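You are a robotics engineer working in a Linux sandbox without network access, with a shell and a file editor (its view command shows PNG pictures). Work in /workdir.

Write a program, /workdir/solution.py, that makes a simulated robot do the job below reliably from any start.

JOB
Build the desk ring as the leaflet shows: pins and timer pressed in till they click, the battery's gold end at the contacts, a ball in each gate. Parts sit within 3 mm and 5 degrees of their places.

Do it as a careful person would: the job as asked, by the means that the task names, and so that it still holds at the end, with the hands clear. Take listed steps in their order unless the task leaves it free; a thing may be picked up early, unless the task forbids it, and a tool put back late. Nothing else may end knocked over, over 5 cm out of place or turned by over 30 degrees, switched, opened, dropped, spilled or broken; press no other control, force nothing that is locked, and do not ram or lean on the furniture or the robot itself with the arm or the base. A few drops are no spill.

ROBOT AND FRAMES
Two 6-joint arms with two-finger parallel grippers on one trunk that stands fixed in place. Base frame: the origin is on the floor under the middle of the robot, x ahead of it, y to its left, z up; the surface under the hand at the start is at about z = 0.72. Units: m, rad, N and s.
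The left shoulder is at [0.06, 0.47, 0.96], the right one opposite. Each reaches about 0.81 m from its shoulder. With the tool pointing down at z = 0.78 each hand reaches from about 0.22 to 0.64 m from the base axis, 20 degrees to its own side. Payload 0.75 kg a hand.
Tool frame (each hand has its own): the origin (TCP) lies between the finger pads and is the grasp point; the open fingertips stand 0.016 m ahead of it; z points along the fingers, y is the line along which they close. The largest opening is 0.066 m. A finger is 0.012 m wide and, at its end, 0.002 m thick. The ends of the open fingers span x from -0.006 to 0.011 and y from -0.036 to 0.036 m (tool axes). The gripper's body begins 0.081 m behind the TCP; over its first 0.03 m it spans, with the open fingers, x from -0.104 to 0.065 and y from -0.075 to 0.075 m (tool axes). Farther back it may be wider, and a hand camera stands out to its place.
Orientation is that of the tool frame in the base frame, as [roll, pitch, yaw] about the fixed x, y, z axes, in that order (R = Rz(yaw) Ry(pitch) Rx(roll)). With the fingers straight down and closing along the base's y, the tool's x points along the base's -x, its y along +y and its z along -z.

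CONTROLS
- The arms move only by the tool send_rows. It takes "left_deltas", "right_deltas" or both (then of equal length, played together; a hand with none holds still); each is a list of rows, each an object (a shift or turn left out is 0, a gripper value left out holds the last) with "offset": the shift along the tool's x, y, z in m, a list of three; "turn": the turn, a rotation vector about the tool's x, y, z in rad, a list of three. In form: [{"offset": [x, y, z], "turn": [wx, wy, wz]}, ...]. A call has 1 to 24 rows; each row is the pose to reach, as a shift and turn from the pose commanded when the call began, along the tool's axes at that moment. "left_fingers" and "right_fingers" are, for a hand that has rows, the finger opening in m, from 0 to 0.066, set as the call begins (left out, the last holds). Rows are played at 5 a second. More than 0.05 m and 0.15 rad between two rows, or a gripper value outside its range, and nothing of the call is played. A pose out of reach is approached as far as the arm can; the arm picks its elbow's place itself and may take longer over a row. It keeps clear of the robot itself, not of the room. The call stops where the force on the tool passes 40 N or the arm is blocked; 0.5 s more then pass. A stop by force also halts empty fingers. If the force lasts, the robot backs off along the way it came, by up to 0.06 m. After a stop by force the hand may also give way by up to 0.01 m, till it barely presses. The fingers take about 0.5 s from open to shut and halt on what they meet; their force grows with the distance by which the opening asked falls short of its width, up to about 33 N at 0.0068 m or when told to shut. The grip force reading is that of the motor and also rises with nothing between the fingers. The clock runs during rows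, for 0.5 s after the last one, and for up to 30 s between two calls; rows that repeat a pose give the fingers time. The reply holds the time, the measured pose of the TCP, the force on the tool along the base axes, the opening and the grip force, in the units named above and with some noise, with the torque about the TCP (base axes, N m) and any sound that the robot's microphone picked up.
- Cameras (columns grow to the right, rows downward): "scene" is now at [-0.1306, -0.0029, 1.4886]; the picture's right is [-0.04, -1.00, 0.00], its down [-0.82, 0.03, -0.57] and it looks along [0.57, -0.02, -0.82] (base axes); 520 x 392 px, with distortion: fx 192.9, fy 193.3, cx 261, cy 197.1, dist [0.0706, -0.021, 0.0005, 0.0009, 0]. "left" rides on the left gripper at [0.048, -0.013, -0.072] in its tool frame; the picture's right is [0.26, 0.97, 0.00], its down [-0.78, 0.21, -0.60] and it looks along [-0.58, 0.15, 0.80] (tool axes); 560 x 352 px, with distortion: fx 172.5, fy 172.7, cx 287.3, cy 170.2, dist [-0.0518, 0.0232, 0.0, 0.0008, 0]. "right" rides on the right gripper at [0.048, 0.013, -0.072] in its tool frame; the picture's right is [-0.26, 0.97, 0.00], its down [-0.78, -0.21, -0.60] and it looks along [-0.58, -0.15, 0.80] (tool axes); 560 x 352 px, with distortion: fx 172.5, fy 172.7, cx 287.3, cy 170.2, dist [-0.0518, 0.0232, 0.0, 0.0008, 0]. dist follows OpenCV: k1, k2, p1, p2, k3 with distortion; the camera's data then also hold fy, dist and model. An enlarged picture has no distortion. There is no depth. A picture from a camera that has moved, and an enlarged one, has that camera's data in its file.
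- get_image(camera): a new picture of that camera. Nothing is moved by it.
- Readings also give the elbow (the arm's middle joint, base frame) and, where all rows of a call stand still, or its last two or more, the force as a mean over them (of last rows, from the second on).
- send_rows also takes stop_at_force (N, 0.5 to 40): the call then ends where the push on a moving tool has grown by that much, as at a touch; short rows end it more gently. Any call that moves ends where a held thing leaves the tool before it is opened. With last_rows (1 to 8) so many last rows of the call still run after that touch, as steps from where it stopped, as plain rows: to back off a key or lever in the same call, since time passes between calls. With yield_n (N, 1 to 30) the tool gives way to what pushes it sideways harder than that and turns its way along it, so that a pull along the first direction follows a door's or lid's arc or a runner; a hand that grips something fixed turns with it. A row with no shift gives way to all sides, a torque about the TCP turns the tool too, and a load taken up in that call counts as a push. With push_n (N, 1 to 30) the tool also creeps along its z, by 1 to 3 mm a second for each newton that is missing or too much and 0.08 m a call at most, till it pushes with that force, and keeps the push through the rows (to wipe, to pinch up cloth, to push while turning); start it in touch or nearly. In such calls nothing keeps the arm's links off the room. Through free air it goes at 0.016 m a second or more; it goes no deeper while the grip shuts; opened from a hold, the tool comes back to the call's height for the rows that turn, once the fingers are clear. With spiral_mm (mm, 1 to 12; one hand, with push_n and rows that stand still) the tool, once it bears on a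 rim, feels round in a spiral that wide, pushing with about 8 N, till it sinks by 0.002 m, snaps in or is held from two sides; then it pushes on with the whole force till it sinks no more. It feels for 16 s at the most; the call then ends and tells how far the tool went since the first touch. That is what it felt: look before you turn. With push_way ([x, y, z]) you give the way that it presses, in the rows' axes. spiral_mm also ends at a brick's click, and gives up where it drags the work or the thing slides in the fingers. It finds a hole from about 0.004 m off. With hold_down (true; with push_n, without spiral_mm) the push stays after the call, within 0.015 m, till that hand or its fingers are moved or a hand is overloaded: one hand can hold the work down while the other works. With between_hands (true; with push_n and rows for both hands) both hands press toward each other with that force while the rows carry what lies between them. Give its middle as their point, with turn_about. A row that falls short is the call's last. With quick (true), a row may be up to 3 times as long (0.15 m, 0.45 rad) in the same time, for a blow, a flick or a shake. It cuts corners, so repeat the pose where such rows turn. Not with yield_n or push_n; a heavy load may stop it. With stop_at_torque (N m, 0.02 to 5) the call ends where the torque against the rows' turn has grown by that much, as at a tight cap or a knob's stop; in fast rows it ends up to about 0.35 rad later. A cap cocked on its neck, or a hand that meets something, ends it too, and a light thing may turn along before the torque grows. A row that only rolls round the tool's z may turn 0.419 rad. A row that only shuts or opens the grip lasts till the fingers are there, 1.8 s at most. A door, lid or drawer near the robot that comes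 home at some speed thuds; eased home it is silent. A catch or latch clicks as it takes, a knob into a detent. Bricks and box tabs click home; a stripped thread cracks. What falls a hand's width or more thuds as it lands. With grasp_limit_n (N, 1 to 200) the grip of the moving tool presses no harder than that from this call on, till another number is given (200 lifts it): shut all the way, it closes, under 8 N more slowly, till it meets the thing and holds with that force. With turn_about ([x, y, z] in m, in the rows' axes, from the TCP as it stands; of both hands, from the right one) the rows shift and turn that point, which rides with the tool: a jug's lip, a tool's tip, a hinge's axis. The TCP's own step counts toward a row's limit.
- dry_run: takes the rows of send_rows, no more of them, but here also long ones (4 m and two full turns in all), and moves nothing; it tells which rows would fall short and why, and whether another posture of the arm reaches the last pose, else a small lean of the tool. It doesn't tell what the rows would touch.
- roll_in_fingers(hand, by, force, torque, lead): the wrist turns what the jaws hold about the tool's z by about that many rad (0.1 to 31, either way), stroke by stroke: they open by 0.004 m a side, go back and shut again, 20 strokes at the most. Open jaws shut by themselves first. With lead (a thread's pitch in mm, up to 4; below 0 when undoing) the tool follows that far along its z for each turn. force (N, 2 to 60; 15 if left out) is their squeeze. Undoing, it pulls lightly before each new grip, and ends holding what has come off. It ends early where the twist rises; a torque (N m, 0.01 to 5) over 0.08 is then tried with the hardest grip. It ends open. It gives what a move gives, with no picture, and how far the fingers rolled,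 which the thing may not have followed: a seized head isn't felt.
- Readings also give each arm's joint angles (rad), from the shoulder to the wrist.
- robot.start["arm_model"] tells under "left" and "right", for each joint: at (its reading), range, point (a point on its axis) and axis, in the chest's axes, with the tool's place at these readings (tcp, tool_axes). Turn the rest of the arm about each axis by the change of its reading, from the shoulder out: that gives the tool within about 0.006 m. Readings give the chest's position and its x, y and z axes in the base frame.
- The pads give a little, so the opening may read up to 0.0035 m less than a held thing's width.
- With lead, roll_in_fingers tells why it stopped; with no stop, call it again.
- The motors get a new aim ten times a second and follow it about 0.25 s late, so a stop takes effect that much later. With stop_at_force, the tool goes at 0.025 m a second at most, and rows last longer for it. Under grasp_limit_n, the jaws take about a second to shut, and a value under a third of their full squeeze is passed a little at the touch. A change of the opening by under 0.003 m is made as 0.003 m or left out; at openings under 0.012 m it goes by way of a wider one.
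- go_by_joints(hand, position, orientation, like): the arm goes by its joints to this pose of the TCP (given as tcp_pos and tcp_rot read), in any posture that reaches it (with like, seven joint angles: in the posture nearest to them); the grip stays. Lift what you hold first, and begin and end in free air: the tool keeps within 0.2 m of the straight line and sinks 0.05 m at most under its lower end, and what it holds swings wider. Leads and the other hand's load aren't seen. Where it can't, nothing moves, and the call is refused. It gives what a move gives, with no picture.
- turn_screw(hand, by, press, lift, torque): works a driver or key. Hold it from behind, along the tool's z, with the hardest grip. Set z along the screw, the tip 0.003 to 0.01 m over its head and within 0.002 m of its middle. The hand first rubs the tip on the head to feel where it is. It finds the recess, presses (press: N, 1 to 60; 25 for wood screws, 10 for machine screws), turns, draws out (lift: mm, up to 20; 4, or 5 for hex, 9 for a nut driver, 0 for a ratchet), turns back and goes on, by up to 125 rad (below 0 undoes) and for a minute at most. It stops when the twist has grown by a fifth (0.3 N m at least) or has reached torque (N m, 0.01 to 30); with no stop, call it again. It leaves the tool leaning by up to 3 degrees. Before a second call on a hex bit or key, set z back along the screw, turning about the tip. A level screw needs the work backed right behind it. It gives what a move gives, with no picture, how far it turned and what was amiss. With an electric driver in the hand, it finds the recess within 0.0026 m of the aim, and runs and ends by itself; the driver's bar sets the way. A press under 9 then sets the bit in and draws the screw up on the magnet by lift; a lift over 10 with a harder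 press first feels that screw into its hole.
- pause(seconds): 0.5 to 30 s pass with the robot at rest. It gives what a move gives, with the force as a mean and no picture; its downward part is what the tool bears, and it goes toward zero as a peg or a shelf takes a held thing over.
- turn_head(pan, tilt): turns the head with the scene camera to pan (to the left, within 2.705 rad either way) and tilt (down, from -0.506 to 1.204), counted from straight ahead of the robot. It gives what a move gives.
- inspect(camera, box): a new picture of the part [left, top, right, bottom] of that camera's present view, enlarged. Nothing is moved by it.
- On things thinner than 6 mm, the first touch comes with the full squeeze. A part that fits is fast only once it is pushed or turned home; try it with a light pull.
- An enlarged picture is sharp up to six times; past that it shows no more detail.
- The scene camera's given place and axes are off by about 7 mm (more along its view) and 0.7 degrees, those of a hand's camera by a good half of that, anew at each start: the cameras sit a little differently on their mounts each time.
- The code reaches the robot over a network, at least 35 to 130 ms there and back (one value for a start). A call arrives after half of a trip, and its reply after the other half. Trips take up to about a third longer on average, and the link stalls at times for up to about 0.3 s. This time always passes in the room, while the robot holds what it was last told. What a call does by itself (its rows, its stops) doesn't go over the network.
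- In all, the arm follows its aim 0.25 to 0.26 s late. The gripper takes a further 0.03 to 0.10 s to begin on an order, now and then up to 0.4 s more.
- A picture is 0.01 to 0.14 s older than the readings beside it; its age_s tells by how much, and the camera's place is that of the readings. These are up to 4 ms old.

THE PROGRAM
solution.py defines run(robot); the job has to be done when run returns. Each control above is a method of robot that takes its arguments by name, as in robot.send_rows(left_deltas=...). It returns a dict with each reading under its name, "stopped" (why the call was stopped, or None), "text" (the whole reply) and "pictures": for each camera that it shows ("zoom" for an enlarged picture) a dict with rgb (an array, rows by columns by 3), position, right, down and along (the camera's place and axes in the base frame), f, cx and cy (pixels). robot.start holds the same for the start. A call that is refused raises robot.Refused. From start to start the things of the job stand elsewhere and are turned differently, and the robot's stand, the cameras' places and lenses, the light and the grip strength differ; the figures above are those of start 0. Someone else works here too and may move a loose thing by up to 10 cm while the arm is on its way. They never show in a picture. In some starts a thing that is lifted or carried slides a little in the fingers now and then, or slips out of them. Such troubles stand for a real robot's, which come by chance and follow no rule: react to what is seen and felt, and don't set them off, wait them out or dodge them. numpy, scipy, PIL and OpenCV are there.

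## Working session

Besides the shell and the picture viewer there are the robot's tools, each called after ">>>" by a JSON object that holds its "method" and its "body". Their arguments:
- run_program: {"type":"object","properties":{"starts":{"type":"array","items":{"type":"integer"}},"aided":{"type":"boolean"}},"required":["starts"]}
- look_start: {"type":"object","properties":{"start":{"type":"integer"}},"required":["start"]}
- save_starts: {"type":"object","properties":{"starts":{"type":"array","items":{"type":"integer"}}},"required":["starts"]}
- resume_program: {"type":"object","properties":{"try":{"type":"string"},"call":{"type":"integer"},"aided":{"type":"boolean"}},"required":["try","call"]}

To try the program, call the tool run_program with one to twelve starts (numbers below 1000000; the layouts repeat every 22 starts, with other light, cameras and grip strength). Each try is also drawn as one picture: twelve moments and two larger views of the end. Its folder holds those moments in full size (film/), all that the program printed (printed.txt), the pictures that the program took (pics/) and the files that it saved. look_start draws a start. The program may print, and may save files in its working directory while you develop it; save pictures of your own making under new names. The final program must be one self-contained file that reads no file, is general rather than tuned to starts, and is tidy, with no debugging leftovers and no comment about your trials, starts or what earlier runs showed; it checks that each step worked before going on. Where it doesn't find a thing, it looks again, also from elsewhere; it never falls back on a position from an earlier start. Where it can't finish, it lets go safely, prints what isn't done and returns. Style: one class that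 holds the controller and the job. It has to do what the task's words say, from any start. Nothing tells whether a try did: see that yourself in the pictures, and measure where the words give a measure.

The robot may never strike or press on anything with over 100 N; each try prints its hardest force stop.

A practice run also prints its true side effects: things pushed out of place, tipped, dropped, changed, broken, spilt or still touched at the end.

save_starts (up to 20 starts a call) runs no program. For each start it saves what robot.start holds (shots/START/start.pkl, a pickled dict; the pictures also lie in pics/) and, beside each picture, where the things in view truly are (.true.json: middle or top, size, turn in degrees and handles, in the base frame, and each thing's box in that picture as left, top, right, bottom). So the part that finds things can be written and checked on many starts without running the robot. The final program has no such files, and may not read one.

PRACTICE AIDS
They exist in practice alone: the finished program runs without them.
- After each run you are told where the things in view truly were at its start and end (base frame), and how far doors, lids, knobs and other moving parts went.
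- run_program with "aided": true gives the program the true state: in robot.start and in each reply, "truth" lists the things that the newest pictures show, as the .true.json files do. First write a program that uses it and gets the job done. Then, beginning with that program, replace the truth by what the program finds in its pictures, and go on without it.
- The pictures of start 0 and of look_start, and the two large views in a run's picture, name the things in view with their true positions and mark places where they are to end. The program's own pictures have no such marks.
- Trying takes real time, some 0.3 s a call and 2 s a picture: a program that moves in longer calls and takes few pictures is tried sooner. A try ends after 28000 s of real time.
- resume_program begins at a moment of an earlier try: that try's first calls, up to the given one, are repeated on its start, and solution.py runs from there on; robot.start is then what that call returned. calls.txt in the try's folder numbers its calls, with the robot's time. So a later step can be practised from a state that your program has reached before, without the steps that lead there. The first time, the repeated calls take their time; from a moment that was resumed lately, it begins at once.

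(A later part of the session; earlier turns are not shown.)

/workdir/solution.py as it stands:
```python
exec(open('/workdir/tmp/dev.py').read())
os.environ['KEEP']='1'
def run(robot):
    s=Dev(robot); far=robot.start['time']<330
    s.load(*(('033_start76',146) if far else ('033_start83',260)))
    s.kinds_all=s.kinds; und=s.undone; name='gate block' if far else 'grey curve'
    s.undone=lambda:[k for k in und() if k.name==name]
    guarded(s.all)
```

View /workdir/tmp/m.png

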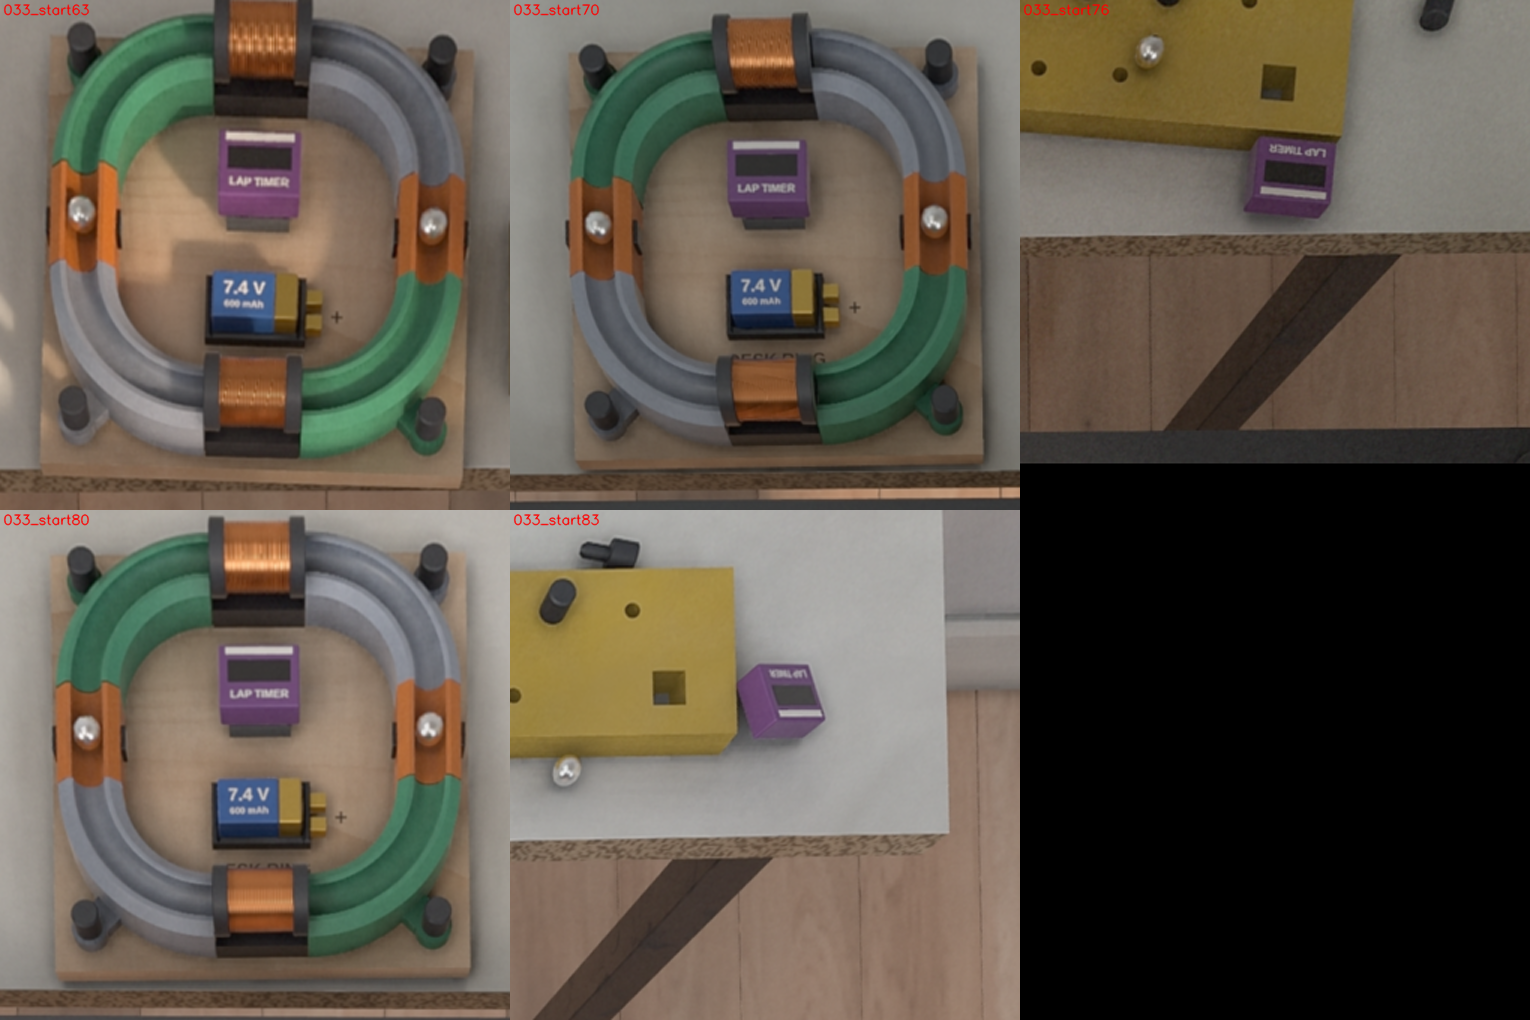

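```bash
cd /workdir && cat src/0_head.py src/b_shape.py src/e_find.py src/z_run.py; cat tmp/mk.sh; sed -n 255,266p src/i_job.py
```

```text
"""Build the desk ring: blocks, curves, pins, timer, battery and balls, in the leaflet's order.

The head's camera finds the board, the tray and the parts. Each hand then measures its own errors on the board,
and looks from close by before it takes a part, while it holds it, and after it has put it down.
"""
# ---------------------------------------------------------------- shapes (drawn in mm)

def triangulate(points):
    """Triangles that fill a flat polygon, by clipping its ears."""
    normal = np.cross(points, np.roll(points, -1, 0)).sum(0)
    left, triangles = list(range(len(points))), []
    while len(left) > 3:
        for k in range(len(left)):
            ear = [left[k - 1], left[k], left[(k + 1) % len(left)]]
            a, b, c = points[ear]
            rest = points[[i for i in left if i not in ear]]
            sides = [np.cross(q - p, rest - p) @ normal for p, q in ((a, b), (b, c), (c, a))]
            if np.cross(b - a, c - b) @ normal > 0 and not (np.min(sides, 0) > 1e-9).any():
                break
        triangles.append(ear)
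        left.pop(k)
    return triangles + [left]


def loft(rings, colour, caps=True):
    """The solid that runs through a series of equally long point rings."""
    rings = np.asarray(rings, float)
    count, size = rings.shape[:2]
    faces = [[r * size + i, r * size + (i + 1) % size, (r + 1) * size + (i + 1) % size, (r + 1) * size + i]
             for r in range(count - 1) for i in range(size)]
    if caps:
        faces += [list(range(size))[::-1], list(range((count - 1) * size, count * size))]
    points = rings.reshape(-1, 3)
    volume = sum(np.cross(points[f], np.roll(points[f], -1, 0)).sum(0) @ points[f[0]] for f in faces)
    return points, [f[::-1] for f in faces] if caps and volume < 0 else faces, colour


def rectangle(x0, x1, y0, y1, z):
    return [(x0, y0, z), (x1, y0, z), (x1, y1, z), (x0, y1, z)]


def box(x0, x1, y0, y1, z0, z1, colour, bevel=0):
    rings = [rectangle(x0, x1, y0, y1, z0), rectangle(x0, x1, y0, y1, z1 - bevel)]
    if bevel:
        rings.append(rectangle(x0 + bevel, x1 - bevel, y0 + bevel, y1 - bevel, z1))
    return loft(rings, colour)


def circle(radius, z, x=0, y=0, count=24):
    a = np.arange(count) * 2 * np.pi / count
    radius = radius * (1 + 3.3 / count ** 2)
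    return np.c_[x + radius * np.cos(a), y + radius * np.sin(a), np.full(count, z)]


def lathe(profile, colour, count=24):
    return loft([circle(r, z, count=count) for r, z in profile], colour)


def decal(ring, colour):
    return np.asarray(ring, float), [list(range(len(ring)))], colour


def moved(solid, pose):
    return apply(pose, solid[0]), solid[1], solid[2]


def make_shape(solids, spacing=1.5):
    """A rigid thing as coloured triangles and as points along its edges, in metres."""
    corners, triangles, colours, edges, start = [], [], [], [], 0
    for points, faces, colour in solids:
        beside = {}
        for face in faces:
            ring = points[face]
            normal = unit(np.cross(ring - ring[0], np.roll(ring, -1, 0) - ring[0]).sum(0))
            fan = [[0, 1, 2], [0, 2, 3]] if len(face) == 4 else triangulate(ring)
            triangles += [[start + face[i] for i in t] for t in fan]
            colours += [colour] * len(fan)
            for a, b in zip(face, face[1:] + face[:1]):
                beside.setdefault((min(a, b), max(a, b)), []).append(normal)
        for (a, b), normals in beside.items():
            sharp = len(normals) == 1 or normals[0] @ normals[1] < np.cos(24 * DEG)
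            count = max(1, round(np.linalg.norm(points[a] - points[b]) / spacing))
            edges += [(start + a, start + b, (i + 0.5) / count, sharp, *normals[0], *normals[-1])
                      for i in range(count)]
        corners.append(points)
        start += len(points)
    corners, edges = np.vstack(corners) * MM, np.array(edges)
    a, b = corners[edges[:, :2].astype(int).T]
    middle = (corners.min(0) + corners.max(0)) / 2
    return Record(corners=corners, triangles=corners[triangles], colours=np.array(colours), edges=edges,
                  points=a + (b - a) * edges[:, 2:3], tangents=unit(b - a), sharp=edges[:, 3] > 0,
                  normals=(edges[:, 4:7], edges[:, 7:10]), middle=middle,
                  radius=np.linalg.norm(corners - middle, axis=1).max())


def cast(triangles, rays):
    """Where rays from the origin first meet the triangles: share of the ray, and which triangle."""
    a, b, c = triangles.transpose(1, 0, 2)
    volume = np.einsum('ij,ij->i', a, np.cross(b, c))
    front = np.flatnonzero(volume < -1e-15)
    if not len(front) or not len(rays):
        return np.full(len(rays), np.inf), np.zeros(len(rays), int)
    a, b, c, rays = a[front], b[front], c[front], rays.astype(np.float32)
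    u, v, w = (rays @ np.cross(p, q).T.astype(np.float32) for p, q in ((a, b), (b, c), (c, a)))
    inside = np.maximum(np.maximum(u, v), w) <= 0
    share = np.where(inside, volume[front].astype(np.float32) / np.minimum(u + v + w, -1e-20), np.inf)
    first = share.argmin(1)
    return share[np.arange(len(rays)), first], front[first]



def skin_of(shape, spacing):
    """Points all over a shape's surface, about this far apart."""
    points = []
    for a, b, c in shape.triangles:
        a, b, c = min(((a, b, c), (b, c, a), (c, a, b)), key=lambda t: np.linalg.norm(t[1] - t[2]))
        u, v = (np.linspace(0, 1, int(np.linalg.norm(side) / spacing) + 2) for side in (b - a, c - b))
        points.append((a + u[:, None, None] * (b - a + v[:, None] * (c - b))).reshape(-1, 3))
    points = np.vstack(points)
    return points[np.unique(np.round(points / (0.7 * spacing)) @ (1e8, 1e4, 1), return_index=True)[1]]


# ---------------------------------------------------------------- finding things

COLOURS = {'table': (1, 1, 1), 'white': (1.1, 1.08, 1.08), 'steel': (0.95, 0.92, 0.9), 'slate': (0.54, 0.55, 0.58),
           'grey': (0.68, 0.72, 0.8), 'black': (0.25, 0.25, 0.25), 'wood': (1.18, 1, 0.84), 'green': (0.34, 0.66, 0.52),
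           'orange': (0.84, 0.45, 0.24), 'copper': (0.83, 0.45, 0.24), 'yellow': (0.98, 0.81, 0.33),
           'gold': (0.86, 0.7, 0.31), 'blue': (0.31, 0.47, 0.82), 'purple': (0.54, 0.34, 0.6)}
PLAINEST_FIRST = 'green', 'copper', 'orange', 'blue', 'purple', 'grey', 'black', 'steel'
SURVEY_SCALE = 0.9 * MM


def disc(radius):
    return cv2.getStructuringElement(cv2.MORPH_ELLIPSE, (2 * radius + 1,) * 2)


def blurred(image, size):
    """A quick blur over about this many metres of an overhead view."""
    shrink = max(1, int(size / SURVEY_SCALE / 3))
    small = cv2.resize(image.astype(np.float32), None, fx=1 / shrink, fy=1 / shrink, interpolation=cv2.INTER_AREA)
    return cv2.resize(cv2.GaussianBlur(small, (0, 0), size / SURVEY_SCALE / shrink), image.shape[1::-1])


def colour_maps(tone, shown):
    """How well each pixel goes with each colour, judged against the bare table near it."""
    def split(rgb):
        level = rgb.mean(-1, keepdims=True)
        return (rgb - level) / (level + 0.12), np.log(level[..., 0] + 0.05)

    level = tone.mean(2) + 1
    tint = tone / level[..., None]
    plain = shown & (np.ptp(tint, axis=2) < 0.3) & (level > 0.6 * np.percentile(level[shown], 70))
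    plain &= np.linalg.norm(tint - np.median(tint[plain], 0), axis=2) < 0.1
    white = (blurred(tone * plain[..., None], 0.04) + 0.02 * np.median(tone[plain], 0)) / (blurred(plain, 0.04) + 0.02)[..., None]
    hue, light = split(tone / white)
    maps = np.zeros((len(COLOURS), *shown.shape), np.float16)
    for likely, own_hue, own_light in zip(maps, *split(np.array(list(COLOURS.values()), np.float32))):
        spread = float(0.06 + 0.22 * np.linalg.norm(own_hue) + 0.04 * (own_light < -1))
        likely += np.exp(-0.5 * (((hue - own_hue) ** 2).sum(2) / spread ** 2 + (light - own_light) ** 2 / 0.2))
    maps *= shown / (maps.max(0) + 0.1)
    around = cv2.medianBlur(level.clip(1, 255).astype(np.uint8), 13)
    glint = (level / around / 0.12 - 9.4).clip(0, 1) * (light > 0.15) * shown
    maps[list(COLOURS).index('steel')] = cv2.GaussianBlur(cv2.dilate(glint, disc(7)), (0, 0), 2)
    return maps


def overhead(views, low, high):
    """Enlarged pictures from one place joined into one that looks straight down on this part of the table."""
    eye = views[0].pose[:3, 3]
    size = ((high - low)[::-1] / SURVEY_SCALE).astype(int)
    whole = Record(pose=frame(np.array([[0, -1, 0], [-1, 0, 0], [0, 0, -1.0]]), eye), size=size, lens=np.zeros(5),
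                   focal=np.full(2, (eye[2] - TABLE) / SURVEY_SCALE), centre=(high - eye[:2])[::-1] / SURVEY_SCALE,
                   hiding=[], maps=None)
    total, weights = np.zeros((*size[::-1], 3), np.float32), np.zeros(size[::-1], np.float32)
    for view in views:
        corners = np.float32(view.size * [(0.4, 0.4), (0.6, 0.4), (0.6, 0.6), (0.4, 0.6)])
        warp = cv2.getPerspectiveTransform(corners, np.float32(pixels_of(whole, on_plane(view, corners, TABLE))))
        at = np.indices(view.size).T
        inside = np.minimum(at, view.size - 1 - at).min(-1).clip(0, 8) * (rays_of(view, at)[:, 2] < -0.2).reshape(at.shape[:2])
        tile, weight = (cv2.warpPerspective(image, warp, tuple(size), flags=way)
                        for image, way in ((view.rgb, cv2.INTER_CUBIC), (np.float32(inside), cv2.INTER_LINEAR)))
        both = (weight > 1) & (weights > 1)
        gain = np.median(total[both].sum(1) / weights[both] / (tile[both].sum(1) + 0.1)) if both.sum() > 200 else 1
        total += (weight * float(gain))[..., None] * tile
        weights += weight
    whole.shown = weights > 0
    whole.tone = cv2.GaussianBlur(total / np.maximum(weights, 1e-6)[..., None], (0, 0), 0.6)
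    whole.colours = colour_maps(whole.tone, whole.shown)
    return whole


def near_edge(view, board):
    """How far ahead the table begins, in front of the board."""
    (left, top), (right, _) = pixels_of(view, board[:3, 3] + [(0, 0.35, 0), (0, -0.35, 0)]).astype(int)
    bare = view.colours[0, top:, left:right] > 0.3
    beyond = np.argmax(np.r_[bare.mean(1), 0] < 0.07)
    rows = beyond - np.argmax(bare[:beyond][::-1], 0)
    return on_plane(view, ((left + right) / 2, top + np.median(rows)), TABLE)[0, 0]


def on_table(view, edge):
    rows = np.arange(view.size[1])
    return view.shown & (on_plane(view, np.c_[0 * rows + view.size[0] / 2, rows], TABLE)[:, :1] > edge)


def cover(view, triangles, margin=2):
    """The pixels on which these triangles lie."""
    mask = np.zeros(view.size[::-1], np.uint8)
    for corners in np.round(pixels_of(view, triangles).clip(-9000, 9000)).astype(np.int32):
        cv2.fillConvexPoly(mask, corners, 1)
    return cv2.dilate(mask, disc(margin)) > 0


def likely_pixels(view, kind, free, count):
    """The pixels round which the picture has the most of a kind's colour and of edges."""
    size = 0.45 * kind.shape.radius
    colour = view.colours[list(COLOURS).index(kind.colour)]
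    interest = blurred(colour * free, size) * blurred(edge_maps(view).mean(0) * free, size)
    for _ in range(count):
        pixel = cv2.minMaxLoc(interest)[3]
        yield pixel
        cv2.circle(interest, pixel, int(1.1 * kind.shape.radius / SURVEY_SCALE), 0, -1)


def settled(view, kind, pose, heights):
    """A part moved along the line of sight till it rests on what is there."""
    sight = apply(pose, kind.centre) - view.pose[:3, 3]
    poses = shift(np.arange(-0.04, 0.04, 0.5 * MM)[:, None] * sight / -sight[2]) @ pose
    return poses[np.argmax(headroom(heights, poses, kind.footing) < 0.25 * MM)]


def guess_at(view, kind, pixel, rests, floor, reach, rise=0.0005, lean=0.003):
    """The likeliest of the ways in which a thing can lie at a pixel, fitted to the picture."""
    radius, poses = kind.shape.radius, []
    for rest in rests:
        middle = apply(rest, kind.centre)
        place = shift(on_plane(view, pixel, floor + middle[2])[0])
        upright_round = len(kind.turns) > 2 and abs(rest[2, 2]) > 0.99
        count = 1 if upright_round else int(np.clip(radius / MM, 24, 120))
        poses += list(place @ about('z', np.arange(count) * 2 * np.pi / count) @ shift(-middle) @ rest)
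    starts = search(view, kind.shape, poses, lattice(reach, reach, 0, step=1.5 * MM + radius / 60))[:5]
    fits = [fit([view], kind.shape, start, [0.01, 0.01, rise, lean, lean, 0.2], (5, 4, 3, 2, 1.5, 1, 1)) for start in starts]
    for found in fits:
        found.merit = merit(view, kind, found)
    return max(fits, key=lambda found: found.merit)


def merit(view, kind, found):
    return found.quality * min(found.count / 20, 1) + 0.5 * np.mean(colour_match(view, kind.shape, found.pose))


def still_there(view, kind, pose, least):
    found = fit([view], kind.shape, pose, (0.003, 0.003, 0.001, 0.01, 0.01, 0.03), (3, 2, 1.5, 1))
    moved_by = np.linalg.norm(apply(found.pose, kind.shape.middle) - apply(pose, kind.shape.middle))
    return moved_by < 0.008 and merit(view, kind, found) > least


def find_fixture(view, kind, free, **freedom):
    guesses = (guess_at(view, kind, pixel, kind.rests, TABLE, reach, **freedom)
               for pixel in likely_pixels(view, kind, free, 4) for reach in (0.04, 0.09))
    return next((found.pose for found in guesses if found.merit > 0.85), None)


def find_leaflet(view, kind, board):
    behind = shift(board[0, 3] + 0.22, board[1, 3], TABLE) @ about('z', np.arange(-10, 11) * DEG)
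    start = search(view, kind.shape, behind, lattice(0.11, 0.15, 0, step=3 * MM))[0]
    return fit([view], kind.shape, start, [0.01, 0.01, 0.001, 0.003, 0.003, 0.1]).pose


def find_parts(view, kind, count, things, free, heights, places):
    """The poses of up to so many more parts of a kind, among things that are known; places are made for such parts."""
    view, = behind([view], things)
    leaning = [frame(turn(way * 0.35)) @ kind.rests[0] for way in np.r_[np.eye(2, 3), -np.eye(2, 3)]]
    pixels, firm = list(likely_pixels(view, kind, free, count + 3)), cv2.erode(heights, disc(4))
    pool = [fit([view], kind.shape, place, (0.003, 0.003, 0.001, 0.01, 0.01, 0.05), (4, 3, 2, 1.5, 1, 1)) for place in places]
    for found in pool:
        found.merit = merit(view, kind, found) + 0.04
    for rests, lean, doubt in ((kind.rests[:1], 0.003, 0), (leaning, 0.2, 0.04), (kind.rests[1:], 0.003, 0.06)):
        for pixel, floor in itertools.product(pixels if rests else (), (TABLE, BOARD_TOP, TRAY_TOP)):
            if abs(firm[cells(on_plane(view, pixel, floor + 0.008)[0])] - floor) < 6 * MM or lean > 0.1 and floor == TABLE:
                found = guess_at(view, kind, pixel, rests, floor, 0.6 * kind.shape.radius + 3 * MM, lean=lean)
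                if lean > 0.1:
                    found.pose = settled(view, kind, found.pose, firm)
                found.merit -= doubt
                if headroom(firm, found.pose[None], kind.footing)[0] > -4 * MM:
                    pool.append(found)
        chosen = []
        for found in sorted(pool, key=lambda found: -found.merit):
            sight = unit(apply(found.pose, kind.centre) - view.pose[:3, 3])
            apart = [np.linalg.norm(np.cross(sight, apply(c.pose, kind.centre) - view.pose[:3, 3])) for c in chosen]
            shown = view.shown[pixel_index(view, apply(found.pose, kind.footing))].mean() > 0.6
            if shown and len(chosen) < count and min(apart, default=1) > 0.6 * kind.shape.radius:
                chosen.append(found)
        if len(chosen) == count and chosen[-1].merit > 1.0:
            break
    return [found.pose for found in chosen if found.merit > 0.85]


def run(robot):
    job = DeskRing(robot)
    job.build()
    job.finish()
# assemble the real, self-contained solution.py
cd /workdir; cat src/0_head.py src/[a-y]_*.py src/z_run.py > solution.py; python -m pyflakes solution.py 2>/dev/null; python -c "import ast;ast.parse(open('/workdir/solution.py').read())"; wc -l solution.py
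            raise RuntimeError(f'the {arm.holding.kind.name} is held in a way that does not suit its place')
        return arm.holding.kind.turns[costs.argmin()], openings[costs.argmin()]

    def put(self, arm, pose):
        """Put the held part down at a pose, which may be a seat or a hole in the tray."""
        part, kind, fixture = arm.holding, arm.holding.kind, self.fixture_under(pose)
        seat = self.seat_at(kind, shift(0, 0, -kind.release) @ pose)
        way, opening = self.best_turn(arm, pose)
        self.travel(arm, shift(0, 0, HOVER) @ pose @ way @ arm.hold)
        self.check_grasp(arm)
        views = self.measure_hold(arm, pose[:3, 3])
        goal, self.clicked = pose, False
```

```bash
cd /workdir; ls; wc -l src/*.py; cat tmp/mk.sh; cat tmp/devsol.py; cat tmp/symall.sh
```

```text
__pycache__
all.py
dev.py
log.txt
mont.py
pics
runs
shots
solution.py
src
src_bak1
src_bak2
src_bak3
src_bak4
src_bak5
src_bak6
src_bak7
start0
tmp
vt.py
     5 src/0_head.py
    79 src/a_geom.py
   111 src/b_shape.py
   203 src/c_parts.py
   267 src/d_view.py
   181 src/e_find.py
    75 src/f_kin.py
   158 src/g_plan.py
   222 src/h_control.py
   630 src/i_job.py
     6 src/z_run.py
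  1937 total
# assemble the real, self-contained solution.py
cd /workdir; cat src/0_head.py src/[a-y]_*.py src/z_run.py > solution.py; python -m pyflakes solution.py 2>/dev/null; python -c "import ast;ast.parse(open('/workdir/solution.py').read())"; wc -l solution.py
exec(open('/workdir/tmp/dev.py').read())
os.environ['KEEP']='1'
def run(robot): guarded(Dev(robot).all)
cd /workdir; seed=$1; shift; L=${@:-$(seq 22 41)}
echo $L | tr ' ' '\n' | xargs -P2 -n1 python tmp/sym.py $seed | sort > tmp/sym.txt; cat tmp/sym.txt
```

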